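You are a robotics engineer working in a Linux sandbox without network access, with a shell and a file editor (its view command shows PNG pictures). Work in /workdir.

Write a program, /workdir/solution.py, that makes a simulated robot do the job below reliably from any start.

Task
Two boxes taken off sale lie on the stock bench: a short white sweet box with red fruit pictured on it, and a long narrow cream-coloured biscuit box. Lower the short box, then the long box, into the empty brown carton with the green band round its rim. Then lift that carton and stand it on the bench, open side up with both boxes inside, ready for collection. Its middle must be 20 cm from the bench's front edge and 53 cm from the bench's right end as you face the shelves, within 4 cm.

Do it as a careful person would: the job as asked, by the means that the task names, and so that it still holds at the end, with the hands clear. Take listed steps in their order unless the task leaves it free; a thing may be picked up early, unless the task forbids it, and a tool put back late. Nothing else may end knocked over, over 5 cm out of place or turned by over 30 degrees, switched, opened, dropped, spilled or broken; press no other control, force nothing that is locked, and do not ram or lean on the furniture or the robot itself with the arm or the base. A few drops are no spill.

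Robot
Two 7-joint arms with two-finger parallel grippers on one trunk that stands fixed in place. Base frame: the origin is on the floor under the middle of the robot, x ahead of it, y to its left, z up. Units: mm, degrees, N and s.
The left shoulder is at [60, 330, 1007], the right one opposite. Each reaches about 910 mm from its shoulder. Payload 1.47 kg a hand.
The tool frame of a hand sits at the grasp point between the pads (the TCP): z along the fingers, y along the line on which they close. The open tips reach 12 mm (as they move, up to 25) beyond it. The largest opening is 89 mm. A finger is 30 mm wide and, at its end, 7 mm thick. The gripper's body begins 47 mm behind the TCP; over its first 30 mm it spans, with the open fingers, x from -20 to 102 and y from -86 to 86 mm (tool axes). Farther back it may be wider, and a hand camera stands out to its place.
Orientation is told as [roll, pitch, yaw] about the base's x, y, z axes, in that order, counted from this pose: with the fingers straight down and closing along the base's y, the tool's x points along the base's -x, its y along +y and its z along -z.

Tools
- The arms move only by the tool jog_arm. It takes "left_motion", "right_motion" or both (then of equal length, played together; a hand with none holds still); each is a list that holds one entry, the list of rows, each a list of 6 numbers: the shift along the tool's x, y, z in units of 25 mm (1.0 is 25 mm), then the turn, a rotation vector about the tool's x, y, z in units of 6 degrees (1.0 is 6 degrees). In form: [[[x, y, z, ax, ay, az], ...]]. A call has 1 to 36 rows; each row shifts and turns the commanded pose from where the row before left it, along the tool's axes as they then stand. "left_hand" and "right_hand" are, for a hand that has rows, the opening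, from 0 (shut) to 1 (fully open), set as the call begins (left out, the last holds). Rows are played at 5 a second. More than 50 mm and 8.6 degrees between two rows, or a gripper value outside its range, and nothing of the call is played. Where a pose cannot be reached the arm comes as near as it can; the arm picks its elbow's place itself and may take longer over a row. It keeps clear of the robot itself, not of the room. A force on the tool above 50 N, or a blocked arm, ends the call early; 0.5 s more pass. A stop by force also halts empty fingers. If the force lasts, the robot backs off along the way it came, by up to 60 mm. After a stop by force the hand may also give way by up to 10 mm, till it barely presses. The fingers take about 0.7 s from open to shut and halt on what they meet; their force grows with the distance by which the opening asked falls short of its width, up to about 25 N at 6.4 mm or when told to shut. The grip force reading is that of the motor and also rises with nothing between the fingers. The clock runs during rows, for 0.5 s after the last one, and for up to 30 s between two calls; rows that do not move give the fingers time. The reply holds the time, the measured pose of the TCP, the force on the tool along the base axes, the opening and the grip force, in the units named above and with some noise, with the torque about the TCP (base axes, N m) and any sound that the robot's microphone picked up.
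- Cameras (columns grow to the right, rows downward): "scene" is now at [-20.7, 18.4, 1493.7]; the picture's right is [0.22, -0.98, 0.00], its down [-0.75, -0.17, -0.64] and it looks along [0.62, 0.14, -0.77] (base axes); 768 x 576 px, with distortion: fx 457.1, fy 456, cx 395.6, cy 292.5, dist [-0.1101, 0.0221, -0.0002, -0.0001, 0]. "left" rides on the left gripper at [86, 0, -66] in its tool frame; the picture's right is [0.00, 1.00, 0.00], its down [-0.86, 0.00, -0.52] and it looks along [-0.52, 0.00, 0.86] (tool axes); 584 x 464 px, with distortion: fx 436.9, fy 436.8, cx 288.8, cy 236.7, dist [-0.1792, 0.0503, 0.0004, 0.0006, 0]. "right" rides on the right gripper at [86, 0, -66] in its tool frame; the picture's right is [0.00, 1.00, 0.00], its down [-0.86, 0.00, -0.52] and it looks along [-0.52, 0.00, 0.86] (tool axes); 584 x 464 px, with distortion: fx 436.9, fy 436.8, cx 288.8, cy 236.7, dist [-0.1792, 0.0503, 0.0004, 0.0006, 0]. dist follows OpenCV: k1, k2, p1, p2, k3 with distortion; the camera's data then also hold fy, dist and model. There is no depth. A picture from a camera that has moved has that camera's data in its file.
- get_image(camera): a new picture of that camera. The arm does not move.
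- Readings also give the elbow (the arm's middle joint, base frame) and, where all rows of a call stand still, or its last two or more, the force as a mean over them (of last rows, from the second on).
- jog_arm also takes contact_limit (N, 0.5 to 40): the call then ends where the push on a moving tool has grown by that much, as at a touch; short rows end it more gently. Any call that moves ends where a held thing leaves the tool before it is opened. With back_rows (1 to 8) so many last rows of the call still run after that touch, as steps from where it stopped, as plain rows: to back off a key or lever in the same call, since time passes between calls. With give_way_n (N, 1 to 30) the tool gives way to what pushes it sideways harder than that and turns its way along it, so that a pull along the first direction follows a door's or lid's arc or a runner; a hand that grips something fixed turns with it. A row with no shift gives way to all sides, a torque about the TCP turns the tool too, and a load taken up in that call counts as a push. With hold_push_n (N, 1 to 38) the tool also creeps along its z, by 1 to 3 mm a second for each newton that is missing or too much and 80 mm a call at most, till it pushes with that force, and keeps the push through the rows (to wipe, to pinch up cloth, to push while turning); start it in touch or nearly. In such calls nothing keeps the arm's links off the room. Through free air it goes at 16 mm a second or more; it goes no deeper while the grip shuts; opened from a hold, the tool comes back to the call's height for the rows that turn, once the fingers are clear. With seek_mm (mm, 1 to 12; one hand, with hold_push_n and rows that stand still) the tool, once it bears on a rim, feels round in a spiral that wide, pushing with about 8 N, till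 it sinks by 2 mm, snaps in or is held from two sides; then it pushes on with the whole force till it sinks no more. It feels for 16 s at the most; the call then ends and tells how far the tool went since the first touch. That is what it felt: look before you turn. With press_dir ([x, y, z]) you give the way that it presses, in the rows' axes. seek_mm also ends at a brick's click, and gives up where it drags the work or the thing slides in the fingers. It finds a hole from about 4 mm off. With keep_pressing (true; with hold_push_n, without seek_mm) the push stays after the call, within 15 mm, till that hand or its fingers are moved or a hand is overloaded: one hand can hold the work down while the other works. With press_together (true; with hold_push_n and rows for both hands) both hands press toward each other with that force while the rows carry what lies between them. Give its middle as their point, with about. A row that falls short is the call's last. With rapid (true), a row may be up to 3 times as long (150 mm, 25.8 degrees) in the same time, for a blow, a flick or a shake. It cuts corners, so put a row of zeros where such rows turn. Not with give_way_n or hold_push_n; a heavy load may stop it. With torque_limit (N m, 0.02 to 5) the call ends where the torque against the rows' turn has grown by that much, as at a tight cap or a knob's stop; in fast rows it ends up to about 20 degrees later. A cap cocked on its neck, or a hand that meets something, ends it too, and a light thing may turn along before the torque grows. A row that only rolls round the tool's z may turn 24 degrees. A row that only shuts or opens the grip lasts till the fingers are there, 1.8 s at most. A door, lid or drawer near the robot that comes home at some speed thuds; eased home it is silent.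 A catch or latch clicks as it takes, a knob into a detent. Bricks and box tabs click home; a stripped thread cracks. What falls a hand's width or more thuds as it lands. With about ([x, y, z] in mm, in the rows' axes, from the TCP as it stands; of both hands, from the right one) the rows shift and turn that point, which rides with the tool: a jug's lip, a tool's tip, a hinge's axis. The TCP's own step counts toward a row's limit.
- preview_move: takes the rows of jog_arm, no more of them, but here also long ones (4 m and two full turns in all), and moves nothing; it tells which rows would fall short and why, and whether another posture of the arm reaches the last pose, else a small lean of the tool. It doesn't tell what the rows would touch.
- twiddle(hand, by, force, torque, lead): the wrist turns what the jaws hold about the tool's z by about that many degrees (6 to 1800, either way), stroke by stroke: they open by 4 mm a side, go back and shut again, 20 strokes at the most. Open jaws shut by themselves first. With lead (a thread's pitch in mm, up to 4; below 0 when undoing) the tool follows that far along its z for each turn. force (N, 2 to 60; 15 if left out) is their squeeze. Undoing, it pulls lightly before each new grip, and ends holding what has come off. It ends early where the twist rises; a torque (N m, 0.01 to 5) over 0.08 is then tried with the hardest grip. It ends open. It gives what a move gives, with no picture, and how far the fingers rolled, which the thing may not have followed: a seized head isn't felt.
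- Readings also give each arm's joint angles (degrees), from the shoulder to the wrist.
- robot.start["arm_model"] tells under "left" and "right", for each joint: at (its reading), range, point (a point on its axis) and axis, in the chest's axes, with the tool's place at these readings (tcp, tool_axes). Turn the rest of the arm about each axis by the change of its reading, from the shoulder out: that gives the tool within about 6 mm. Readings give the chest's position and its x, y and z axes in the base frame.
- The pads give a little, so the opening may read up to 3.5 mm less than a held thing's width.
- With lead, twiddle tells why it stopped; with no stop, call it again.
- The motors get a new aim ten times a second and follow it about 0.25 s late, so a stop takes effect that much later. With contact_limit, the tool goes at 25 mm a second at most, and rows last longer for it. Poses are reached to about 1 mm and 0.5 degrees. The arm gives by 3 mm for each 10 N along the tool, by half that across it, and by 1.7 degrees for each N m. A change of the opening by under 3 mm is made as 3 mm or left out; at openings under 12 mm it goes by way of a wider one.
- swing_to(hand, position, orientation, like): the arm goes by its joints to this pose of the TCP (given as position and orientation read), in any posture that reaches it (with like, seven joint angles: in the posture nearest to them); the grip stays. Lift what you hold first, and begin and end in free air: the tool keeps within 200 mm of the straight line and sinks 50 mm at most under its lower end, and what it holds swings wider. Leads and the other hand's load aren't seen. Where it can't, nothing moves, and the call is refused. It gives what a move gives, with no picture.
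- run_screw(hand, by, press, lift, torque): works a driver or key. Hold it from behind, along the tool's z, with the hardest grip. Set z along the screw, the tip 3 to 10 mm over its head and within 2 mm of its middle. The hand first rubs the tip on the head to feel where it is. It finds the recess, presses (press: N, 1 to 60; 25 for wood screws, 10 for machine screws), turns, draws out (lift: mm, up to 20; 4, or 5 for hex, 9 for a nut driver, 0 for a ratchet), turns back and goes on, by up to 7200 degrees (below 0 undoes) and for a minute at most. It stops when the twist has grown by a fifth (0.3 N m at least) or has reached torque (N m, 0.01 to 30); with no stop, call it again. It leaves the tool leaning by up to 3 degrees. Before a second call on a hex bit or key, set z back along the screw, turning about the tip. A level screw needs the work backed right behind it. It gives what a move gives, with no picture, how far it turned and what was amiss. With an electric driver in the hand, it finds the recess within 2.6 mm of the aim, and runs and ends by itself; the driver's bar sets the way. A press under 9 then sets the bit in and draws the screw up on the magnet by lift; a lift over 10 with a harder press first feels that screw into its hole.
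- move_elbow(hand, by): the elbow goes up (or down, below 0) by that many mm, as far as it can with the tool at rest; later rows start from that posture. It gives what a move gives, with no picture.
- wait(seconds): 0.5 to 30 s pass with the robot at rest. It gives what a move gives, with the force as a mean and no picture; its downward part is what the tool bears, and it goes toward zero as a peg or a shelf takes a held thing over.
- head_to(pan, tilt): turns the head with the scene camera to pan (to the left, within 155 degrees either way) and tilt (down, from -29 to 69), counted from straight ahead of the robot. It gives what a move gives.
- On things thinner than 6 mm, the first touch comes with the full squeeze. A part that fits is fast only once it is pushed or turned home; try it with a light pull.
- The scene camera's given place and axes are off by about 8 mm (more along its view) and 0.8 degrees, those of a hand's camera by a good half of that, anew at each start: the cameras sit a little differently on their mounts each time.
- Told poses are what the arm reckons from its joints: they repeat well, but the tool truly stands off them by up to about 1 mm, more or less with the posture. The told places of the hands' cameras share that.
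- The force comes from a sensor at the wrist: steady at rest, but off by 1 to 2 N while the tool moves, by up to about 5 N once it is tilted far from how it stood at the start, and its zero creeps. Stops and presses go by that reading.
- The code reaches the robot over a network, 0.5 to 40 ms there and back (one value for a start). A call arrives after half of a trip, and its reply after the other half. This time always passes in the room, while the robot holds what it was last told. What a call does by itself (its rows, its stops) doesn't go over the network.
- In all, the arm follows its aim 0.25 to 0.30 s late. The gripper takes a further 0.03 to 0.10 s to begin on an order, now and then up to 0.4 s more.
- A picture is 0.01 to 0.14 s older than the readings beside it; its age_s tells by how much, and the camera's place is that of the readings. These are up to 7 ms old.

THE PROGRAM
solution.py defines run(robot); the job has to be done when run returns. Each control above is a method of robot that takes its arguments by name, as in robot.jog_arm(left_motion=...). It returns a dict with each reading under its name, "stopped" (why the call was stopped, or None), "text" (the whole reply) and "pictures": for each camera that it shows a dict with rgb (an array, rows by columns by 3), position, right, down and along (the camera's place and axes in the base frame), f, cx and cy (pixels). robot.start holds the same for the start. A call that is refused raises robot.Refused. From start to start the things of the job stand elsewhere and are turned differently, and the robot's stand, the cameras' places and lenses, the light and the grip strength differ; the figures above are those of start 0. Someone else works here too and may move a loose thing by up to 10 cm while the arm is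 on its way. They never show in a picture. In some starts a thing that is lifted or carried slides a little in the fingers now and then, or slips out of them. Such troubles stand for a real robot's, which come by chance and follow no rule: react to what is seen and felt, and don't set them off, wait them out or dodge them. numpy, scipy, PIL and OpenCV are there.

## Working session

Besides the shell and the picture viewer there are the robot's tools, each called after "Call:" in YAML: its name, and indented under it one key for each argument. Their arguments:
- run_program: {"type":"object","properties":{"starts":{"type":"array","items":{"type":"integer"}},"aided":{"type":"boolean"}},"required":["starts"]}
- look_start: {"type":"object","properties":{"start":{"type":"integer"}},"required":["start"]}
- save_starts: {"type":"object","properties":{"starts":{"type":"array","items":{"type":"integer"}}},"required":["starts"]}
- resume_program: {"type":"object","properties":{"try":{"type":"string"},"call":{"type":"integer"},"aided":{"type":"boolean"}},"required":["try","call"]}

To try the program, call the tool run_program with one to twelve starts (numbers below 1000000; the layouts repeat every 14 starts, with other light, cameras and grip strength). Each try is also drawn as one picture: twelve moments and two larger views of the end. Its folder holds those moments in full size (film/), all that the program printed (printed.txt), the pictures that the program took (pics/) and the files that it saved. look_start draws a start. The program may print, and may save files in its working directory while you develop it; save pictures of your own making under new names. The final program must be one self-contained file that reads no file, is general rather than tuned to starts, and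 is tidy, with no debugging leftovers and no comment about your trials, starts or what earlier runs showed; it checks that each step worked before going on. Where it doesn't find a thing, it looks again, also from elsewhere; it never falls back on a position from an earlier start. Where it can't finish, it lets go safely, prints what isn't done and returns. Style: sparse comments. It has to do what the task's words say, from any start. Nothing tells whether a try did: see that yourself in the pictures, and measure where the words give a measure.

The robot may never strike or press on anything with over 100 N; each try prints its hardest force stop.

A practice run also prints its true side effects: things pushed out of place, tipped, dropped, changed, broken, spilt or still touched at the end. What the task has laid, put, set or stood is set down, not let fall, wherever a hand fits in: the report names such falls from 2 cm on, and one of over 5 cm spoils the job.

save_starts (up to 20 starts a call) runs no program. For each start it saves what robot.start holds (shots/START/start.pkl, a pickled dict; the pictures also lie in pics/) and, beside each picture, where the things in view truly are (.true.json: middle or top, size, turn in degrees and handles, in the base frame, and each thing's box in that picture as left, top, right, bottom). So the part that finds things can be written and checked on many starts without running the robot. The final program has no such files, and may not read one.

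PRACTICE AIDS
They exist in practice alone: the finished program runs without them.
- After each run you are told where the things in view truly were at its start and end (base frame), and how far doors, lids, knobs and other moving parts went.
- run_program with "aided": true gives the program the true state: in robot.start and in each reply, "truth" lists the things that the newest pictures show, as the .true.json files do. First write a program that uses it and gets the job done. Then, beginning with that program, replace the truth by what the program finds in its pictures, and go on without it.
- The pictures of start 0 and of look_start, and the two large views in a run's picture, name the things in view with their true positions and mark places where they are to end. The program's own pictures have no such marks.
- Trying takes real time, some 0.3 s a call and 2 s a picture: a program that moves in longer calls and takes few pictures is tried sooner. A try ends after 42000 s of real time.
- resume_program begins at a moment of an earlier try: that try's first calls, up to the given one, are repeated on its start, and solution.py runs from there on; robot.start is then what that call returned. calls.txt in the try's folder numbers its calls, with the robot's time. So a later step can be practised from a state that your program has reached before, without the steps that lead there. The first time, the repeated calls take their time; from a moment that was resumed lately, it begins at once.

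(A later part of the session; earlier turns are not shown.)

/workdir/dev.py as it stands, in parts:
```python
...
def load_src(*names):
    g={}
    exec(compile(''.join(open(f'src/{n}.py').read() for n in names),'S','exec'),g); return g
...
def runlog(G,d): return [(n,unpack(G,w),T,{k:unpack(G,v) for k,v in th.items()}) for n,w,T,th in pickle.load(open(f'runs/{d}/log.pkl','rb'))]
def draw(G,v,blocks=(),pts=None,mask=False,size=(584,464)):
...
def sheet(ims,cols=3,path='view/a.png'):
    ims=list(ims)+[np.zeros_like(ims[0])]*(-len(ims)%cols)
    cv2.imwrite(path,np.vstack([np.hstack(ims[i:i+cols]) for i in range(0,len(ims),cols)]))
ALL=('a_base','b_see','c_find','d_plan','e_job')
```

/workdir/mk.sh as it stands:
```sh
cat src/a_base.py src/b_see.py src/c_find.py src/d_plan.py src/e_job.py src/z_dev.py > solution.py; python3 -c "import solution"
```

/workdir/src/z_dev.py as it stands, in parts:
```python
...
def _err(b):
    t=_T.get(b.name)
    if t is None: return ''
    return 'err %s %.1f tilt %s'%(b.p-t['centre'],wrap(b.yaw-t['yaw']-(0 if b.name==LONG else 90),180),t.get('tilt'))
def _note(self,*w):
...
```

```bash
cd /workdir; tail -n +14 runs/008_start0/trace.txt
```

```text
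plan 2.0 44.7 -8.0 0.0 0.0
    #27 t40.1 r [726.9, -243.6, 1133.6] [-17.1, 1.3, 126.4] w73.9 g0.1 F[-0.6, -1.1, -0.6] 
    #28 t48.5 r [725.6, -242.4, 939.0] [-1.2, -7.5, 125.7] w73.9 g0.0 F[-0.2, -0.4, 0.4] 
find sweet box q0.72 [ 724.6 -243.9  805. ] 125.6 err [-1.4  2.1  0. ] 0.6 tilt 0 views 2
    #32 t55.0 r [726.5, -243.8, 820.9] [0.2, -8.1, 125.0] w73.9 g0.1 F[-0.1, -0.6, -0.1] 
    #33 t57.5 r [726.3, -243.8, 821.6] [0.2, -8.0, 125.0] w48.4 g3.2 F[0.0, -0.4, 0.2] 
gripped
    #37 t61.5 r [726.5, -244.4, 1102.1] [-13.7, -0.4, 126.5] w48.1 g1.9 F[0.5, -1.3, -1.0] 
    #38 t66.0 r [568.6, 93.8, 1114.3] [-7.6, 9.8, -163.9] w48.4 g3.0 F[0.6, -1.2, -0.6] 
cpu 13.787479539000001
```

```bash
cd /workdir; sed -i "s/t\['yaw'\]/t.get('yaw',np.nan)/" src/z_dev.py; sh mk.sh
```

```text
(no output)
```

Call:
run_program:
  starts: [0]
  aided: true

```text
start 0: the program ran to its end; ended at 208 s after 119 calls; force stops 0; side effects: none; picture: runs/009_start0/film.png
truly, at the start (base frame, mm): haw sweet box middle [726.0, -246.0, 805.0], turned -145.0 degrees; green-banded carton middle [606.0, 53.0, 900.0], turned -164.0 degrees; cream biscuit box middle [557.0, 414.0, 803.0], turned 80.0 degrees; stock bench top [767.0, -50.0, 780.0], turned -90.0 degrees
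truly, at the end (base frame, mm): haw sweet box middle [582.0, -157.0, 810.0]; green-banded carton middle [609.0, -199.0, 900.0], turned -164.0 degrees; cream biscuit box middle [626.0, -236.0, 808.0]; stock bench top [767.0, -50.0, 780.0], turned -90.0 degrees; surface spray trigger middle [698.0, 610.0, 1005.0], turned to -0.0 degrees (shut 0.0, open 20.0); front flap of the carton of toast middle [799.0, -575.0, 1086.0], turned to 9.0 degrees (shut -90.0, open 60.0)
truly, parts that move: front flap of the carton of toast turns from -90 (shut) to 60 (open) degrees: 9 at the start, 9 to 9 on the way, 9 at the end; surface spray trigger turns from 0 (shut) to 20 (open) degrees: -0 at the start, -0 to -0 on the way, -0 at the end; left flap of the carton of toast turns from -90 (shut) to 60 (open) degrees: 5 at the start, 5 to 5 on the way, 5 at the end; print key slides from 0 (shut) to 4 (open) mm: -0 at the start, -0 to -0 on the way, -0 at the end; top drawer slides from 0 (shut) to 475 (open) mm: 0 at the start, 0 to 0 on the way, 0 at the end; printer power switch slides from 0 (shut) to 14 (open) mm: 14 at the start, 14 to 14 on the way, 14 at the end; printer lid turns from 0 (shut) to 105 (open) degrees: -0 at the start, -0 to -0 on the way, -0 at the end; left bench cupboard door turns from 0 (shut) to 108 (open) degrees: 0 at the start, 0 to 0 on the way, 0 at the end
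off goal [-0.1  0.8]
```

```bash
cd /workdir; tail -n +23 runs/009_start0/trace.txt
```

```text
held [ 2.2  0.  15.8] -> [ 2.2 -0.  16.1] [-0.  -0.6  0. ] q0.76 err [-0.9  1.1  0.2] nan tilt None
find carton q0.72 [606.7  54.3 900. ] 105.8 err [0.7 1.3 0. ] -0.2 tilt 0 views 3
spot 41.1 [ 48.  18. -91.] 375.8
    #43 t70.8 r [576.7, 95.9, 1113.1] [-7.7, 9.9, -164.3] w48.1 g2.7 F[-0.4, -1.1, -0.4] 
    #44 t80.8 r [577.2, 95.2, 882.8] [-0.2, -6.3, -164.0] w48.1 g2.1 F[-0.3, -0.3, -0.7] 
    #45 t84.0 r [576.0, 96.0, 825.6] [0.0, -7.4, -164.0] w48.1 g2.8 F[-0.1, -0.2, 0.9] stopped in row 3 (right hand): the force on the tool changed by as much as was asked; the commanded pose now lies on the row's line, as far along as the tool got
down stopped in row 3 (right hand): the force on the tool changed by as much as was asked; the commanded pose now lies on the row's line, as far along as the tool got [-0.2  0.5  0.4]
    #46 t85.5 r [576.0, 96.0, 825.5] [0.0, -7.4, -164.0] w64.1 g0.0 F[0.0, 0.2, 0.4] 
    #47 t88.5 r [577.5, 95.9, 1112.6] [-7.8, 9.8, -164.8] w64.1 g0.0 F[0.1, -1.1, -0.2] 
    #48 t90.5 r [553.5, 17.9, 1297.4] [0.1, 33.5, -144.6] w64.1 g0.1 F[0.7, -1.1, 0.1] 
find carton q0.61 [607.5  54.6 900. ] 106.1 err [1.5 1.6 0. ] 0.1 tilt 0 views 2
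find sweet box q0.66 [576.4  96.5 809. ] 16.5 err [-0.6  1.5 -1. ] nan tilt None views 2
    #52 t96.8 r [460.0, -369.8, 1258.4] [0.0, -12.5, 74.8] w88.7 g0.1 F[0.0, -0.7, 0.0] 
    #53 t100.3 l [494.1, 404.4, 1297.8] [0.1, 33.7, -170.2] w88.7 g0.0 F[-0.1, -0.4, 0.2] 
    #56 t102.7 l [423.8, 404.8, 1296.7] [0.0, 34.2, -170.5] w88.7 g0.2 F[-0.3, -0.2, 0.3] 
    #59 t105.0 l [468.4, 474.9, 1297.6] [0.1, 33.9, -170.1] w88.7 g0.1 F[0.0, -0.2, 0.3] 
find carton q0.66 [606.2  55.3 900. ] 105.8 err [0.2 2.3 0. ] -0.2 tilt 0 views 3
find biscuit box q0.86 [557.1 415.6 803. ] 79.6 err [0.1 1.6 0. ] -0.4 tilt 0 views 5
clutter 1874
plan 3.9 32.9 0.0 -10.0 0.0
    #65 t112.5 l [555.2, 406.4, 1115.0] [-0.1, 0.2, -100.2] w78.0 g0.1 F[-0.1, 0.2, 0.4] 
    #66 t120.5 l [555.3, 404.9, 928.6] [0.0, -0.3, -100.5] w78.0 g0.0 F[-0.1, -0.1, 0.0] 
find biscuit box q0.76 [557.2 414.7 803. ] 79.5 err [0.2 0.7 0. ] -0.5 tilt 0 views 2
    #70 t126.8 l [555.1, 405.7, 816.8] [-0.1, 0.2, -100.5] w78.0 g0.2 F[0.0, 0.3, -0.2] 
    #71 t128.3 l [555.2, 405.8, 817.2] [-0.1, 0.2, -100.5] w51.9 g4.6 F[-0.1, 0.2, 0.7] 
gripped
    #75 t132.3 l [554.5, 406.4, 1084.1] [0.2, -0.2, -100.4] w51.6 g3.9 F[-0.1, 0.0, -1.7] 
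    #76 t140.0 l [629.8, 11.8, 1098.4] [-5.3, -5.6, 16.2] w51.3 g3.2 F[0.0, 0.0, -1.7] 
held [10. -0. 14.] -> [12.2  0.  12.5] [ 0.  -0.7  0. ] q0.65 err [-3.4 -1.3  3.1] nan tilt None
find carton q0.68 [606.2  54.8 900. ] 105.7 err [0.2 1.8 0. ] -0.3 tilt 0 views 3
spot 27.6 [-42.  -0. -93.] 195.7
    #81 t143.5 l [630.0, 17.4, 1097.4] [-5.0, -4.7, 16.2] w51.3 g2.5 F[0.0, 0.0, -1.3] 
    #82 t153.2 l [628.1, 16.9, 874.4] [0.0, 1.0, 15.6] w51.3 g3.6 F[0.1, -0.1, -1.4] 
    #83 t156.2 l [630.5, 17.5, 822.7] [-0.2, 0.6, 15.5] w51.3 g2.8 F[-0.2, 0.2, 0.1] stopped in row 3 (left hand): the force on the tool changed by as much as was asked; the commanded pose now lies on the row's line, as far along as the tool got
down stopped in row 3 (left hand): the force on the tool changed by as much as was asked; the commanded pose now lies on the row's line, as far along as the tool got [ 1.1 -0.2  3.4]
    #84 t157.7 l [629.6, 17.7, 822.6] [-0.2, 0.6, 15.5] w68.4 g0.0 F[0.2, -0.3, -0.1] 
    #85 t160.8 l [629.8, 17.8, 1097.9] [-5.3, -4.7, 16.1] w68.4 g0.1 F[-0.2, 0.2, -0.1] 
    #86 t165.3 l [549.2, 83.1, 1296.2] [-0.1, 33.6, 153.4] w68.4 g0.2 F[0.3, -0.4, -0.3] 
find carton q0.66 [606.5  54.4 900. ] 105.7 err [0.5 1.4 0. ] -0.3 tilt 0 views 2
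find sweet box q0.79 [576.9  96.7 809. ] 16.6 err [-0.1  1.7 -1. ] nan tilt None views 2
find biscuit box q0.72 [622.3  18.2 807. ] 12.0 err [ 1.3  2.2 -1. ] nan tilt None views 2
    #90 t171.7 l [459.5, 370.7, 1259.4] [-0.3, -12.2, -75.1] w88.7 g0.1 F[0.1, -0.2, 0.5] 
find carton q0.71 [606.4  54.9 900. ] 105.8 err [0.4 1.9 0. ] -0.2 tilt 0 views 3
rim 3.0010880140221965 0.0 {'left': (array([ 566.3,  196.9, 1003. ]), 10), 'right': (array([ 646.5,  -87. , 1002.5]), 5)}
    #95 t178.3 l [567.5, 198.3, 1078.4] [-0.1, 10.2, -164.1] w51.9 g0.0 F[0.3, 0.0, -0.1] r [646.8, -87.6, 1078.0] [0.0, 5.0, -164.3] w51.9 g0.0 F[0.4, -0.5, 0.1] 
find carton q0.71 [612.9  54.9 900. ] 104.8 err [6.9 1.9 0. ] -1.2 tilt 0 views 3
    #100 t184.2 l [566.7, 196.4, 1003.5] [0.3, 9.9, -164.1] w51.9 g0.0 F[0.2, 0.1, -0.2] r [646.2, -86.1, 1001.9] [0.0, 5.0, -164.2] w51.9 g0.0 F[0.4, -0.9, 0.5] 
    #101 t186.1 l [566.6, 196.4, 1003.6] [0.2, 10.0, -164.0] w9.6 g25.3 F[-0.9, 2.5, -0.2] r [646.5, -87.2, 1001.7] [0.1, 5.0, -164.3] w9.3 g24.8 F[0.4, -3.8, 0.1] 
gripped
    #106 t189.1 l [566.5, 197.0, 1057.1] [0.2, 9.9, -163.9] w9.6 g25.3 F[-1.0, 2.5, -1.8] r [646.8, -86.8, 1055.8] [0.2, 5.0, -164.3] w9.3 g24.7 F[0.8, -3.5, -2.2] 
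lifted
    #109 t195.1 l [570.3, -56.5, 1058.4] [0.2, 9.7, -163.9] w9.6 g24.7 F[-0.4, 2.6, -2.5] r [651.0, -340.2, 1056.2] [0.2, 5.3, -164.2] w9.3 g24.6 F[0.3, -3.5, -2.4] 
carried
    #112 t199.4 l [570.2, -56.3, 1003.8] [0.2, 10.0, -164.1] w9.6 g25.1 F[-0.5, 1.4, -0.6] r [650.0, -340.0, 1002.0] [0.1, 5.2, -164.4] w9.3 g25.0 F[0.6, -2.9, -1.2] stopped in row 5 (left hand): the force on the tool changed by as much as was asked; the commanded pose now lies on the row's line, as far along as the tool got
down stopped in row 5 (left hand): the force on the tool changed by as much as was asked; the commanded pose now lies on the row's line, as far along as the tool got [np.float64(0.1999999999999318), np.float64(0.2999999999999545)]
    #113 t201.2 l [570.2, -57.0, 1003.6] [-0.1, 10.2, -164.2] w51.6 g0.1 F[0.1, 0.1, 0.3] r [649.5, -339.2, 1001.7] [-0.1, 4.6, -164.5] w51.9 g0.0 F[-0.1, -0.5, 0.1] 
    #114 t202.4 l [569.5, -56.4, 1079.5] [0.2, 10.4, -164.1] w51.6 g0.1 F[0.2, 0.1, 0.2] r [649.2, -339.1, 1076.8] [-0.1, 4.6, -164.5] w51.9 g0.1 F[-0.1, -0.7, 0.7] 
    #115 t206.7 l [462.1, 370.1, 1260.0] [-0.2, -11.7, -75.3] w88.7 g0.1 F[0.0, 0.1, 0.3] r [459.8, -369.8, 1260.5] [-0.2, -11.7, 75.3] w88.7 g0.0 F[0.0, -0.8, 0.4] 
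find carton q0.73 [ 610.2 -197.   900. ] 105.7 err [1.2 2.  0. ] -0.3 tilt 0 views 3
cpu 25.026806027000003
```

```bash
cd /workdir; python3 -c "
from dev import *
G=load_src(*ALL); L=runlog(G,'009_start0')
H=[w for n,w,_,_ in L if w[0]=='held'][1]
F=[(n,w) for n,w,_,_ in L if w[0]=='find']
g=[w for n,w,_,_ in L if w[0]=='gripped']
ins=[w for n,w in F if w[1]=='biscuit box'][-1]
hov=[w for n,w in F if w[1]=='carton'][-2]
sheet([draw(G,v,[H[3]],mask=True) for v in H[5]]+[draw(G,ins[4][0],[ins[2]])]+[draw(G,v,[hov[2]],mask=True) for v in hov[4][1:]])
"
```

```text
(no output)
```

View /workdir/view/a.png

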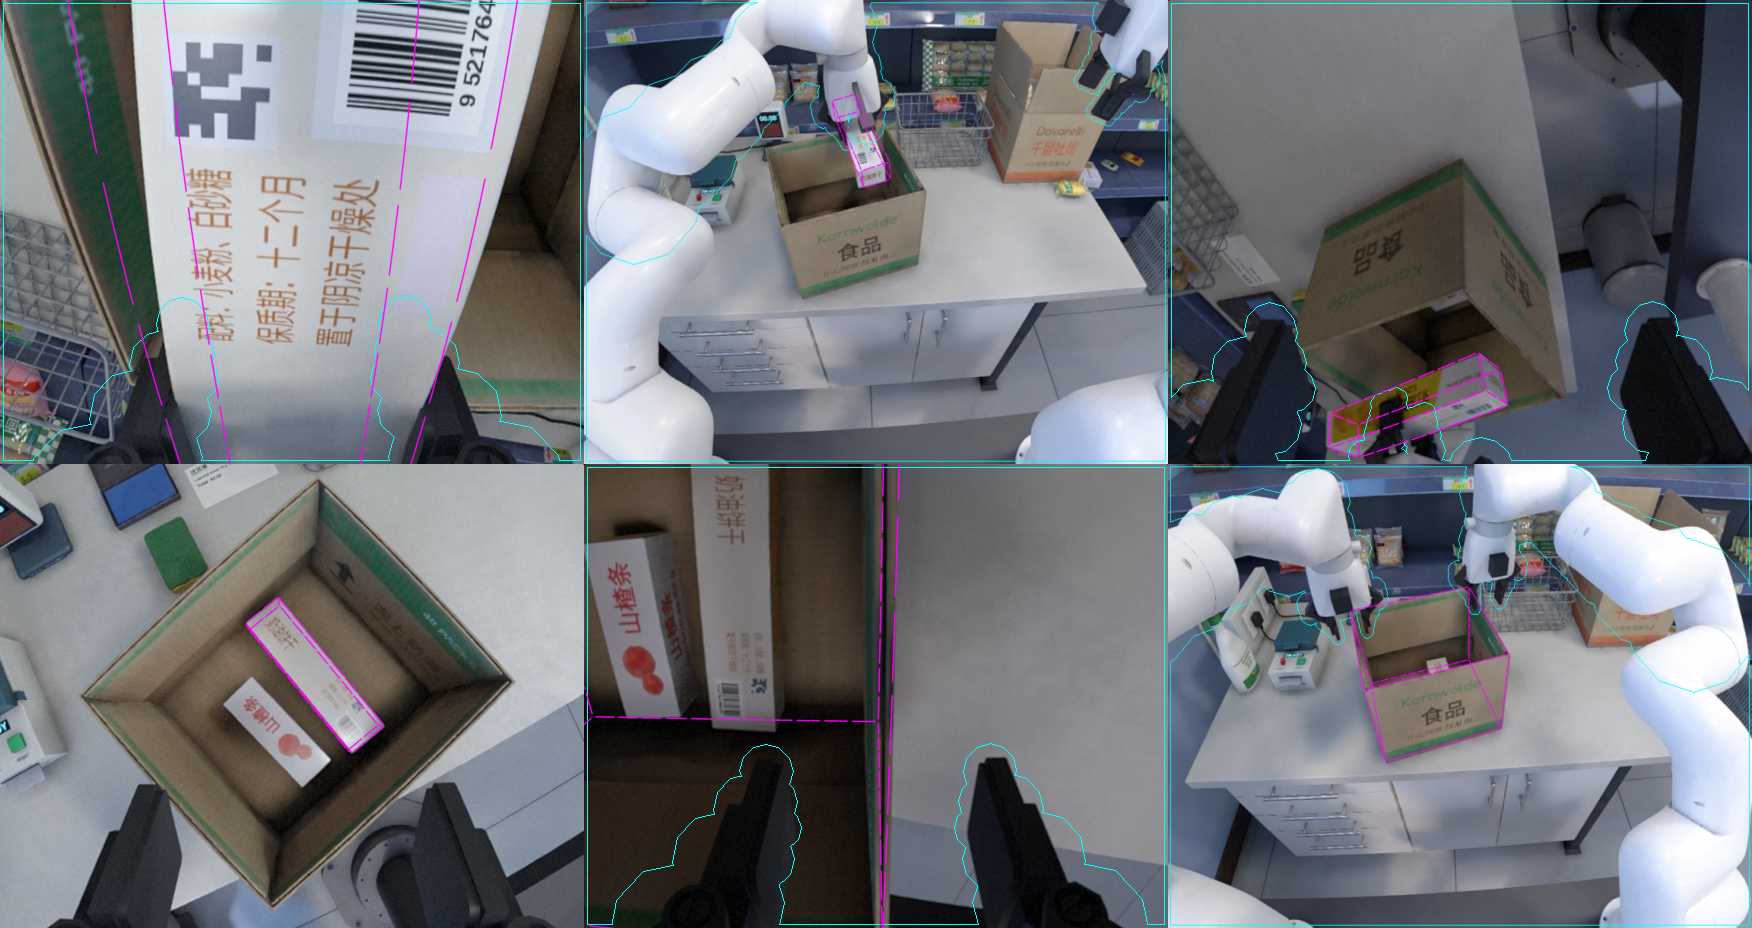

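```bash
cd /workdir && wc -l src/*.py && cat mk.sh && cat src/a_base.py src/b_see.py
```

```text
  207 src/a_base.py
  118 src/b_see.py
  203 src/c_find.py
   19 src/collect.py
  190 src/d_plan.py
  275 src/e_job.py
   11 src/x1.py
   41 src/z_dev.py
 1064 total
cat src/a_base.py src/b_see.py src/c_find.py src/d_plan.py src/e_job.py src/z_dev.py > solution.py; python3 -c "import solution"
"""Pack the sweet box and the biscuit box into the green-banded carton, then stand it ready for collection."""
import cv2
import numpy as np
from scipy.optimize import least_squares
from scipy.spatial import cKDTree
from scipy.spatial.transform import Rotation

BENCH_Z = 780.0
SHORT, LONG, CARTON, BENCH = "sweet box", "biscuit box", "carton", "bench"
SIZE = {SHORT: (150.0, 52.0, 50.0), LONG: (222.0, 56.0, 46.0), CARTON: (302.0, 263.0, 240.0), BENCH: (720.0, 1400.0, 0.0)}
WALL = 7.0
GOAL_FROM_FRONT, GOAL_FROM_RIGHT = 200.0, 530.0

SIDE = {"left": 1, "right": -1}
SHOULDER = {hand: np.array([60.0, 330.0 * s, 1007.0]) for hand, s in SIDE.items()}
UPPER_ARM, FOREARM, FOREARM_BEND = 297.7, 351.2, np.radians(12.75)
WRIST_BACK, WRIST_ASIDE, MAX_SPAN = 247.0, 76.0, 634.0
FULL_OPEN = 89.0
X, Y, Z = np.eye(3)
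FINGERS_DOWN = np.diag([-1.0, 1.0, -1.0])


class GiveUp(Exception):
    pass


# ---------------------------------------------------------------- geometry

def norm(v):
    return np.linalg.norm(v, axis=-1)


def dot(a, b):
    return (a * b).sum(-1)


def unit(v):
    return v / np.maximum(norm(v), 1e-9)[..., None]


def wrap(degrees, period=360.0):
    return (degrees + period / 2) % period - period / 2


def turn(rotvec):
    """Rotation matrices from rotation vectors in degrees."""
    rotvec = np.array(rotvec, float)
    return Rotation.from_rotvec(rotvec.reshape(-1, 3), degrees=True).as_matrix().reshape(rotvec.shape + (3,))


def turn_of(matrix):
    return Rotation.from_matrix(matrix).as_rotvec(degrees=True)


def about(axis, degrees):
    return turn(np.multiply.outer(degrees, axis))


def apply(matrix, v):
    return (matrix @ np.asarray(v, float)[..., None])[..., 0]


def heading(v):
    return np.degrees(np.arctan2(v[..., 1], v[..., 0]))


def grid(*axes):
    return [a.ravel() for a in np.meshgrid(*axes, indexing="ij")]


def tool_axes(yaw, pitch=0.0):
    """Fingers down with the tool's x toward yaw, then pitched so that they point that way too."""
    return about(Z, np.add(yaw, 180.0)) @ FINGERS_DOWN @ about(Y, pitch)


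class Block:
    """A cuboid with its middle p and axes R."""

    def __init__(self, name, size, p, R):
        self.name, self.size, self.p, self.R = name, np.array(size, float), np.array(p, float), np.array(R, float)

    @property
    def yaw(self):
        return float(heading(self.R[:, 0]))

    def world(self, local):
        return self.p + np.asarray(local, float) @ self.R.T

    def local(self, points):
        return (points - self.p) @ self.R

    def moved(self, change):
        """The block shifted (mm) and turned (degrees) in its own axes."""
        return Block(self.name, self.size, self.world(change[:3]), self.R @ turn(change[3:]))

    def distance(self, points):
        over = np.abs(self.local(points)) - self.size / 2
        return norm(np.maximum(over, 0)) + np.minimum(over.max(-1), 0)

    def hides(self, eye, points, margin=3.0):
        """Whether the block stands between the eye and each point; a carton is open at the top."""
        start, way = self.local(eye), (points - eye) @ self.R
        way = np.where(np.abs(way) < 1e-6, 1e-6, way)
        half = self.size / 2 + margin
        a, b = (-half - start) / way, (half - start) / way
        enter, leave = np.minimum(a, b).max(-1), np.maximum(a, b).min(-1)
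        hidden = (enter < leave) & (enter < 1) & (leave > 0)
        if self.name == CARTON:
            at_rim = start + way * ((self.size[2] / 2 - start[2]) / way[..., 2:])
            through = (np.abs(at_rim[..., :2]) < self.size[:2] / 2 - WALL - margin).all(-1) | (enter < 0)
            hidden &= ~(through & (leave > 1))
        return hidden


# ---------------------------------------------------------------- arm

def posture(hand, p, R):
    """Wrist centre, forearm direction, wrist offset direction and span of the arm with its elbow up."""
    z = R[..., 2]
    back = p - WRIST_BACK * z
    fore = (back - SHOULDER[hand]) * [1, 1, 0]
    for _ in range(4):
        aside = unit(fore - dot(fore, z)[..., None] * z)
        wrist = back - WRIST_ASIDE * aside
        span = norm(wrist - SHOULDER[hand])
        out = unit(wrist - SHOULDER[hand])
        cos = (FOREARM ** 2 + span ** 2 - UPPER_ARM ** 2) / (2 * FOREARM * span)
        bend = (np.arccos(np.clip(cos, -1, 1)) + FOREARM_BEND)[..., None]
        fore = out * np.cos(bend) - unit(Z - out[..., 2:] * out) * np.sin(bend)
    return wrist, fore, aside, span


def reachable(hand, p, R, slack=3.0):
    _, fore, aside, span = posture(hand, p, R)
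    return ((span < MAX_SPAN + slack) & (span > 230) & (dot(fore, R[..., 2]) < np.cos(np.radians(18)))
            & (dot(aside, R[..., 0]) > np.cos(np.radians(155))))


def leaned(hand, p, R):
    """R, leaned away from the shoulder as far as the reach demands."""
    axis = unit(np.cross(p - SHOULDER[hand], Z))
    angle = np.zeros(np.shape(p)[:-1])
    for _ in range(5):
        span = posture(hand, p, turn(axis * angle[..., None]) @ R)[3]
        angle = np.clip(angle + (span - MAX_SPAN) / 4.0, 0, 45)
    return turn(axis * angle[..., None]) @ R


def tip_reach(width):
    """How far the fingertips stand beyond the grasp point."""
    return np.sqrt(55.0 ** 2 - (width / 2 - 8.9) ** 2) - 30.0


def hand_balls(width):
    """Spheres (x, y, z, radius) that cover the hand, in its own axes."""
    half, tip = width / 2, tip_reach(width)
    knuckle = 58.0 + 0.32 * width
    balls = [(90, 0, -76, 24), (55, 0, -100, 16), (-33, 0, -97, 29), (0, 0, -160, 42), (0, 0, -200, 42), (0, 0, -245, 43)]
    for s in (-1, 1):
        balls += [(x, s * (half + 4), tip - 4, 4) for x in (-11, 0, 11)]
        balls += [(x, s * (half + 6), tip - 17, 6) for x in (-9, 9)]
        balls += [(x, s * (half + 9), tip - 32, 9) for x in (-7, 7)]
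        balls += [(x, s * (knuckle - 10), z, 10) for x in (-7, 7) for z in (-52, -68)]
        balls += [(0, s * (half + 14), tip - 48, 15), (0, s * 33, -64, 21), (0, s * 25, -95, 30), (0, s * 14, -130, 38)]
    return np.array(balls + [(0, 48, -160, 13)], float)


def robot_balls(hand, p, R, width):
    """Centres and radii of spheres that cover the hand and the forearm at these poses."""
    balls = hand_balls(width)
    wrist, fore, aside, _ = posture(hand, p, R)
    across = np.cross(aside, R[..., 2])
    links = [wrist + 40 * aside] + [wrist + s * 45 * across - back * fore for s in (-1, 1) for back in (0, 55)]
    links += [wrist - back * fore for back in (0, 110, 160, 210, 270, 330)]
    centres = np.concatenate([p[..., None, :] + balls[:, :3] @ np.swapaxes(R, -1, -2), np.stack(links, -2)], -2)
    return centres, np.r_[balls[:, 3], [44] * 6, 48, 52, 56, 62, 66]


def split_axes(hand, p, R):
    """Tilt and yaw of the tool; the yaw is unwrapped so that the last joint's stop is never crossed."""
    axis = np.cross(-Z, R[:, 2])
    tilt = unit(axis) * np.degrees(np.arctan2(norm(axis), -R[2, 2]))
    outward = heading(p - SHOULDER[hand])
    return tilt, outward + wrap(heading(turn(-tilt) @ R[:, 0]) - outward)


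def line(hand, start, end, step=30.0, count=None):
    """Poses along the straight way from start to end, without the start."""
    (tilt0, yaw0), (tilt1, yaw1) = split_axes(hand, *start), split_axes(hand, *end)
    angle = np.hypot(norm(tilt1 - tilt0), yaw1 - yaw0)
    count = count or int(max(1, np.ceil(norm(end[0] - start[0]) / step), np.ceil(angle / 7.0)))
    t = np.arange(1, count + 1) / count
    p = start[0] + np.outer(t, end[0] - start[0])
    return p, turn(tilt0 + np.outer(t, tilt1 - tilt0)) @ tool_axes(yaw0 + t * (yaw1 - yaw0))


def rows_for(start, p, R):
    """jog_arm rows that lead through these poses, cut up where a step would be too long."""
    rows, (p0, R0) = [], start
    for p1, R1 in zip(p, R):
        twist = turn_of(R0.T @ R1)
        parts = int(max(1, np.ceil(norm(p1 - p0) / 48.0), np.ceil(norm(twist) / 8.4)))
        for k in range(parts):
            shift = (R0 @ turn(twist * k / parts)).T @ (p1 - p0) / parts
            rows.append([*map(float, shift / 25.0), *map(float, twist / parts / 6.0)])
        p0, R0 = p1, R1
    return rows

# ---------------------------------------------------------------- pictures

class View:
    """A picture with its camera. mount is the camera's error (degrees, mm), shared by all its pictures."""

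    def __init__(self, camera, picture, mount, hands):
        self.camera, self.mount, self.hands, self.mask = camera, mount, hands, None
        self.rgb = np.ascontiguousarray(picture["rgb"], np.uint8)
        self.told_R = Rotation.from_matrix(np.array([picture[k] for k in ("right", "down", "along")]).T).as_matrix()
        self.told_p = np.array(picture["position"], float)
        self.focal = np.array([picture["f"], picture.get("fy", picture["f"])], float)
        self.centre = np.array([picture["cx"], picture["cy"]], float)
        self.dist = np.array(picture.get("dist", np.zeros(5)), float)
        self.log = np.log(cv2.GaussianBlur(self.rgb.astype(np.float32), (0, 0), 0.8) + 12)

    def pose(self, mount=None):
        mount = self.mount if mount is None else mount
        return self.told_p + self.told_R @ mount[3:], self.told_R @ turn(mount[:3])

    def project(self, points):
        p, R = self.pose()
        local = (points - p) @ R
        depth = np.maximum(local[..., 2], 1e-3)
        x, y = local[..., 0] / depth, local[..., 1] / depth
        r2 = np.minimum(x * x + y * y, 3.0)
        k1, k2, p1, p2, k3 = self.dist
        gain = np.maximum(1 + r2 * (k1 + r2 * (k2 + r2 * k3)), 0.6)
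        xy = np.stack([x * gain + 2 * p1 * x * y + p2 * (r2 + 2 * x * x),
                       y * gain + 2 * p2 * x * y + p1 * (r2 + 2 * y * y)], -1)
        return np.clip(xy, -5, 5) * self.focal + self.centre

    def local_rays(self, pixels):
        xy = ((pixels - self.centre) / self.focal).reshape(-1, 1, 2).astype(float)
        xy = cv2.undistortPointsIter(xy, np.eye(3), self.dist, None, None, (cv2.TERM_CRITERIA_COUNT, 15, 0))[:, 0]
        return unit(np.c_[xy, np.ones(len(xy))]).reshape(pixels.shape[:-1] + (3,))

    def sample(self, pixels, image=None):
        image = self.log if image is None else image
        flat = pixels.reshape(-1, 2).astype(np.float32)
        sheet = np.resize(flat, (len(flat) // 1024 + 1, 1024, 2))
        values = cv2.remap(image, sheet, None, cv2.INTER_LINEAR, borderMode=cv2.BORDER_REPLICATE)
        return values.reshape((-1,) + image.shape[2:])[:len(flat)].reshape(pixels.shape[:-1] + image.shape[2:])

    def free_of_robot(self):
        if self.mask is None:
            self.mask = np.zeros(self.rgb.shape[:2], np.uint8)
            self.mask[3:-3, 3:-3] = 255
            eye, R = self.pose()
            rim = np.array([(np.cos(a), np.sin(a), 0) for a in np.arange(12) * np.pi / 6]) @ R.T
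            for hand, state in self.hands.items():
                for centre, radius in zip(*robot_balls(hand, *state)):
                    if (centre - eye) @ R[:, 2] > radius + 25 and not (hand == self.camera and radius > 16):
                        outline = self.project(centre + (radius + (3 if hand == self.camera else 8)) * rim)
                        cv2.fillConvexPoly(self.mask, cv2.convexHull(outline.astype(np.int32)), 0)
        return self.mask

    def sees(self, points, others=()):
        """Pixels of these points, and which of them are in open view."""
        pixels = self.project(points)
        seen = self.sample(pixels, self.free_of_robot()) > 250
        for other in others:
            seen &= ~other.hides(self.pose()[0], points)
        return pixels, seen


def ray_gap(p0, d0, p1, d1):
    """Angular miss (mrad) of pairs of rays, and the middle of their closest approach."""
    cross = np.cross(d0, d1)
    size2 = np.maximum(dot(cross, cross), 1e-9)
    t0 = dot(np.cross(p1 - p0, d1), cross) / size2
    t1 = dot(np.cross(p1 - p0, d0), cross) / size2
    miss = 1000 * dot(p1 - p0, cross) / np.sqrt(size2) / np.maximum(np.hypot(t0, t1), 100)
    return miss, np.minimum(t0, t1)


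def calibrate(views, mounts):
    """Estimates the cameras' mounting errors from features that are seen in several pictures."""
    sift = cv2.SIFT_create(1500, contrastThreshold=0.015)
    found = []
    for view in views:
        grey = cv2.createCLAHE(2.0, (4, 4)).apply(cv2.cvtColor(view.rgb, cv2.COLOR_RGB2GRAY))
        keys, codes = sift.detectAndCompute(grey, None)
        pixels = np.array([k.pt for k in keys]) - 0.25
        found.append((view.local_rays(pixels), np.sqrt(codes / codes.sum(1, keepdims=True)), np.array([k.size for k in keys])))
    pairs = []
    for i, j in zip(*np.triu_indices(len(views), 1)):
        (p0, R0), (p1, R1) = views[i].pose(), views[j].pose()
        if norm(p1 - p0) < 60:
            continue
        likeness = found[i][1] @ found[j][1].T
        best = likeness.argmax(1)
        second, first = np.sort(likeness, 1)[:, -2:].T
        a = np.flatnonzero((1 - first < 0.7 * (1 - second)) & (likeness.argmax(0)[best] == np.arange(len(best))))
        d0, d1 = found[i][0][a], found[j][0][best[a]]
        miss, depth = ray_gap(p0, d0 @ R0.T, p1, d1 @ R1.T)
        good = (np.abs(miss) < 35) & (depth > 200) & (depth < 1300) & (found[i][2][a] < 12)
        if good.sum() >= 4:
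            pairs.append((views[i], d0[good], views[j], d1[good]))
    names = list(mounts)
    spread = np.concatenate([np.repeat([0.8, 8.0] if n == "scene" else [0.45, 4.5], 3) for n in names])

    def residuals(x, scale):
        mount = dict(zip(names, x.reshape(-1, 6)))
        out = [x / spread]
        for v0, d0, v1, d1 in pairs:
            (p0, R0), (p1, R1) = v0.pose(mount[v0.camera]), v1.pose(mount[v1.camera])
            miss = ray_gap(p0, d0 @ R0.T, p1, d1 @ R1.T)[0]
            out.append(miss / np.hypot(miss, scale) * min(1.0, np.sqrt(25 / len(miss))))
        return np.concatenate(out)

    x = np.concatenate([mounts[n] for n in names])
    for scale in (12.0, 5.0, 2.5):
        sol = least_squares(residuals, x, args=(scale,), x_scale=spread, max_nfev=25)
        x = sol.x
    for name, mount in zip(names, x.reshape(-1, 6)):
        mounts[name][:] = mount
    return sol, pairs
```

```bash
cd /workdir && cat src/c_find.py
```

```text
# ---------------------------------------------------------------- finding things

def outline_map(views, z, low, high, others, cell):
    """Direction of the edges that lie in the level plane z, as doubled angles averaged over the views."""
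    xs, ys = np.arange(low[0], high[0], cell), np.arange(low[1], high[1], cell)
    points = np.stack(np.broadcast_arrays(xs[:, None], ys, z), -1)
    total, count = np.zeros(points.shape[:2], complex), np.zeros(points.shape[:2])
    for view in views:
        pixels, seen = view.sees(points, others)
        seen = cv2.erode(seen.astype(np.uint8), np.ones((3, 3))) > 0
        image = view.sample(pixels)
        gx, gy = cv2.Sobel(image, -1, 0, 1, scale=0.25), cv2.Sobel(image, -1, 1, 0, scale=0.25)
        doubled = ((gx + 1j * gy) ** 2).mean(-1)
        total += seen * doubled / (np.abs(doubled) + 0.05 ** 2)
        count += seen
    return xs, ys, total / np.maximum(count + 0.3, 1)


def rectangle_peaks(views, name, size, z, low, high, others, yaws, keep, cell=3.0):
    """The level blocks whose top outline is best borne out by the pictures."""
    margin = norm(np.array(size[:2])) / 2 + 10
    xs, ys, field = outline_map(views, z, np.subtract(low, margin), np.add(high, margin), others, cell)
    n = int(margin / cell)
    offsets = np.stack(np.meshgrid(*[np.arange(-n, n + 1) * cell] * 2, indexing="ij"), -1)
    shape = [cv2.getOptimalDFTSize(k) for k in field.shape]
    spectrum = np.fft.fft2(field, shape)
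    scores = []
    for yaw in yaws:
        over = np.abs(offsets @ about(Z, yaw)[:2, :2]) - np.array(size[:2]) / 2
        sides = np.maximum(1 - np.abs(over) / (1.3 * cell), 0) * (over[..., ::-1] < -cell)
        sides /= sides.sum((0, 1)) * 2
        kernel = (sides[..., 0] - sides[..., 1]) * np.exp(-2j * np.radians(yaw))
        scores.append(np.fft.ifft2(spectrum * np.fft.fft2(kernel, shape)).real[2 * n:len(xs), 2 * n:len(ys)])
    scores = np.array(scores)
    best, peaks = scores.max(0), []
    for _ in range(keep):
        i, j = np.unravel_index(best.argmax(), best.shape)
        peaks.append(Block(name, size, (xs[i + n], ys[j + n], z - size[2] / 2), about(Z, yaws[scores[:, i, j].argmax()])))
        best[max(i - 5, 0):i + 6, max(j - 5, 0):j + 6] = -1
    return peaks


def edge_pieces(size, length=28.0):
    """Short pieces of a cuboid's edges: their points, directions and the two faces that meet there."""
    points, ways, faces = [], [], []
    for k in range(3):
        i, j = (k + 1) % 3, (k + 2) % 3
        count = int(round(size[k] / length))
        along = np.linspace(-size[k] / 2 + 3, size[k] / 2 - 3, 6 * count).reshape(count, 6)
        for a, b in ((-1, -1), (-1, 1), (1, -1), (1, 1)):
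            for piece in along:
                faces.append([a * np.eye(3)[i], b * np.eye(3)[j]])
                points.append(np.sum(faces[-1], 0) * size / 2 + np.outer(piece, np.eye(3)[k]))
                ways.append(np.eye(3)[k])
    return np.array(points), np.array(ways), np.array(faces)


def match_edges(view, block, others, reach):
    """For the pieces of the block's edges that the view shows: where the nearest strong edge lies in the picture."""
    local, ways, faces = edge_pieces(block.size)
    eye = view.pose()[0]
    middle = local.mean(1)
    facing = dot(faces, unit(block.local(eye) - middle)[:, None])
    pixels, seen = view.sees(block.world(local), others)
    tangent = view.project(block.world(middle + ways)) - view.project(block.world(middle))
    use = seen.all(1) & (facing.max(1) > 0.02) & (norm(tangent) > 0.15) & ~((facing.max(1) < 0.12) & (faces[..., 2].sum(1) < 1))
    if block.name == BENCH:
        use &= (faces[..., 2].sum(1) > 0) & (faces[..., 0].sum(1) < 1)
    if not use.any():
        return None
    pixels, middle, normal = pixels[use], middle[use], unit(tangent[use])[:, ::-1] * [1, -1]
    scale = view.focal[0] / norm(block.world(middle) - eye)
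    steps = np.arange(-24, 25) / 24.0 * (np.maximum(reach * scale, 2.0)[:, None] * 1.6)
    probe = pixels[:, None] + steps[:, :, None, None] * normal[:, None, None]
    shift = np.maximum(0.7, 0.5 * scale)[:, None, None, None] * normal[:, None, None]
    strength = norm((view.sample(probe + shift) - view.sample(probe - shift)).mean(2)) / np.sqrt(3)
    peak = np.zeros(strength.shape, bool)
    peak[:, 1:-1] = (strength[:, 1:-1] >= strength[:, 2:]) & (strength[:, 1:-1] > strength[:, :-2])
    merit = peak * strength / (strength + 0.08) * np.exp(-2.0 * np.linspace(-1, 1, 49) ** 2)
    pick = (np.arange(len(middle)), merit.argmax(1))
    weight = peak[pick] * strength[pick] ** 2 / (strength[pick] ** 2 + 0.025 ** 2)
    return middle, normal, dot(view.project(block.world(middle)), normal) + steps[pick], weight, scale, np.abs(ways[use]).argmax(1)


def fit_edges(views, block, others=(), free=(0, 1, 5), reaches=(8.0, 5.0, 3.0, 2.5)):
    """Moves the block till its edges lie on those in the pictures; tells the share of edge pieces that agree."""
    basis = np.eye(6)[list(free)]
    for reach in reaches:
        matches = [(view, m) for view in views for m in [match_edges(view, block, others, reach)] if m]
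        if not matches:
            return block, 0.0, 0
        weight, scale, axis = (np.concatenate([m[k] for _, m in matches]) for k in (3, 4, 5))
        noise = np.hypot(0.6, 0.8 * scale)

        def misses(b):
            return np.concatenate([dot(v.project(b.world(m[0])), m[1]) - m[2] for v, m in matches]) / noise

        for _ in range(3):
            miss = misses(block)
            slope = np.stack([(misses(block.moved(0.1 * e)) - miss) / 0.1 for e in basis], 1)
            trust = weight / (1 + (miss / (0.4 * reach)) ** 2)
            normal_matrix = slope.T @ (slope * trust[:, None]) + 0.05 * np.eye(len(basis))
            block = block.moved(-np.linalg.solve(normal_matrix, slope.T @ (miss * trust)) @ basis)
    agree = weight * np.exp(-0.5 * (misses(block) / 1.3) ** 2)
    share = min(agree[axis == k].sum() / ((axis == k).sum() + 0.5) for k in (0, 1))
    return block, float((share + agree.mean()) / 2), len(agree)


def colour_shares(views, block, others):
    """Shares of a box's visible faces that are red, yellow to orange, and dark, next to its own white."""
    half, sums = block.size / 2, np.zeros(4)
    for view in views:
        eye, colours = block.local(view.pose()[0]), []
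        for k in range(3):
            if abs(eye[k]) - half[k] > 0.3 * norm(eye):
                axes = [[np.sign(eye[k]) * half[k]] if i == k else np.arange(5 - half[i], half[i] - 4, 3) for i in range(3)]
                pixels, seen = view.sees(block.world(np.stack(grid(*axes), 1)), others)
                colours.append(view.sample(pixels[seen]) if seen.any() else np.zeros((0, 3)))
        colours = np.concatenate(colours) if colours else []
        if len(colours) > 80:
            r, g, b = (colours - np.median(colours[colours[:, 2] >= np.percentile(colours[:, 2], 70)], 0)).T
            sums += [((r - g > 0.3) & (g - b < 0.6 * (r - g))).sum(), ((r - b > 0.12) & (g - b > 0.3 * (r - b))).sum(),
                     (np.maximum(r, g) < -0.7).sum(), len(colours)]
    return sums[:3] / max(sums[3], 1)


def green_share(views, block):
    """Share of the band at a carton's foot that is greener than the wall above it."""
    half, green = block.size / 2, [False]
    for view in views:
        eye = block.local(view.pose()[0])
        for k in range(2):
            if abs(eye[k]) - half[k] > 0.2 * norm(eye):
                axes = [[np.sign(eye[k]) * half[k]] if i == k else np.linspace(-0.85, 0.85, 15) * half[i] for i in range(2)]
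                pixels, seen = view.sees(block.world(np.stack(grid(*axes, [12 - half[2], 90.0]), 1)))
                band, wall = view.sample(pixels).reshape(-1, 2, 3)[seen.reshape(-1, 2).all(1)].transpose(1, 0, 2)
                green += list((band - wall)[:, 1] - (band - wall)[:, 0] > 0.15)
    return np.mean(green)


def looks_like(name, views, block, others):
    if name == CARTON:
        return green_share(views, block) > 0.5
    if name == BENCH:
        return True
    red, _, dark = colour_shares(views, block, others)
    return dark < 0.25 and (red > 0.04 if name == SHORT else red < 0.03)


def search(name, views, low, high, others, base=BENCH_Z, sizes=None):
    """The best match for a thing that stands on the level base with its middle between low and high, and its quality."""
    yaws, cell = (np.arange(-9, 9.1, 0.75), 5.0) if name == BENCH else (np.arange(0, 180, 3.0), 3.0)
    best = (None, 0.0)
    for size in sizes or [SIZE[name]]:
        for peak in rectangle_peaks(views, name, size, base + size[2], low, high, others, yaws, 4, cell):
            block, quality, count = fit_edges(views, peak, others)
            if quality > best[1] and count >= 8 and looks_like(name, views, block, others):
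                best = block, quality
    return best


def fit_held(views, box, tool):
    """Where a held box sits: it can only slide along the pads and turn about the line that they close on."""
    trials = [box]
    for x, z, angle in zip(*grid((-30, -15, 0, 15, 30), (0, 12), (-24, -12, 0, 12, 24))):
        swing = about(tool[1][:, 1], angle)
        trials.append(Block(box.name, box.size, tool[0] + swing @ (box.p - tool[0] + tool[1] @ [x, 0, z]), swing @ box.R))
    rough = sorted((fit_edges(views, t, (), (0, 2, 4), (9.0, 5.0)) for t in trials), key=lambda fit: -fit[1])
    return max((fit_edges(views, b, (), (0, 2, 4), (4.0, 2.5)) for b, _, _ in rough[:4]), key=lambda fit: fit[1])[:2]


def clutter_points(views, known):
    """Points on whatever else stands on the bench, by a plane sweep over three pictures taken side by side."""
    first = views[0]
    eye, R = first.pose()
    pixels = np.stack(np.meshgrid(*[np.arange(0, n, 2.0) for n in first.rgb.shape[1::-1]]), -1)
    rays = first.local_rays(pixels) @ R.T
    greys = [cv2.GaussianBlur(v.log.mean(2), (0, 0), 0.7) - cv2.GaussianBlur(v.log.mean(2), (0, 0), 3) for v in views]
    base = first.sample(pixels, greys[0])
    power = cv2.blur(base * base, (5, 5))
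    heights = np.arange(BENCH_Z - 28, BENCH_Z + 330, 7.0)
    scores = []
    for z in heights:
        points = eye + rays * ((z - eye[2]) / np.minimum(rays[..., 2:], -0.2))
        score = 1.0
        for view, grey in zip(views[1:], greys[1:]):
            at, seen = view.sees(points)
            image = view.sample(at, grey)
            likeness = 2 * cv2.blur(base * image, (5, 5)) / (power + cv2.blur(image * image, (5, 5)) + 1e-5)
            score = np.minimum(score, likeness * seen)
        scores.append(score.astype(np.float32))
    scores = np.array(scores)
    z = heights[scores.argmax(0)]
    rival = np.where(np.abs(heights[:, None, None] - z) > 25, scores, -1).max(0)
    points = eye + rays * ((z - eye[2])[..., None] / np.minimum(rays[..., 2:], -0.2))
    good = (scores.max(0) > np.maximum(0.8, rival + 0.15)) & (np.abs(base) > 0.02) & (z > BENCH_Z + 22) & (z < heights[-1])
    points = points[good & (first.sample(pixels, first.free_of_robot()) > 250)]
    for block in known:
        points = points[block.distance(points) > 16]
    if len(points) == 0:
        return points
    return points[cKDTree(points).query_ball_point(points, 14, return_length=True) >= 8]
```

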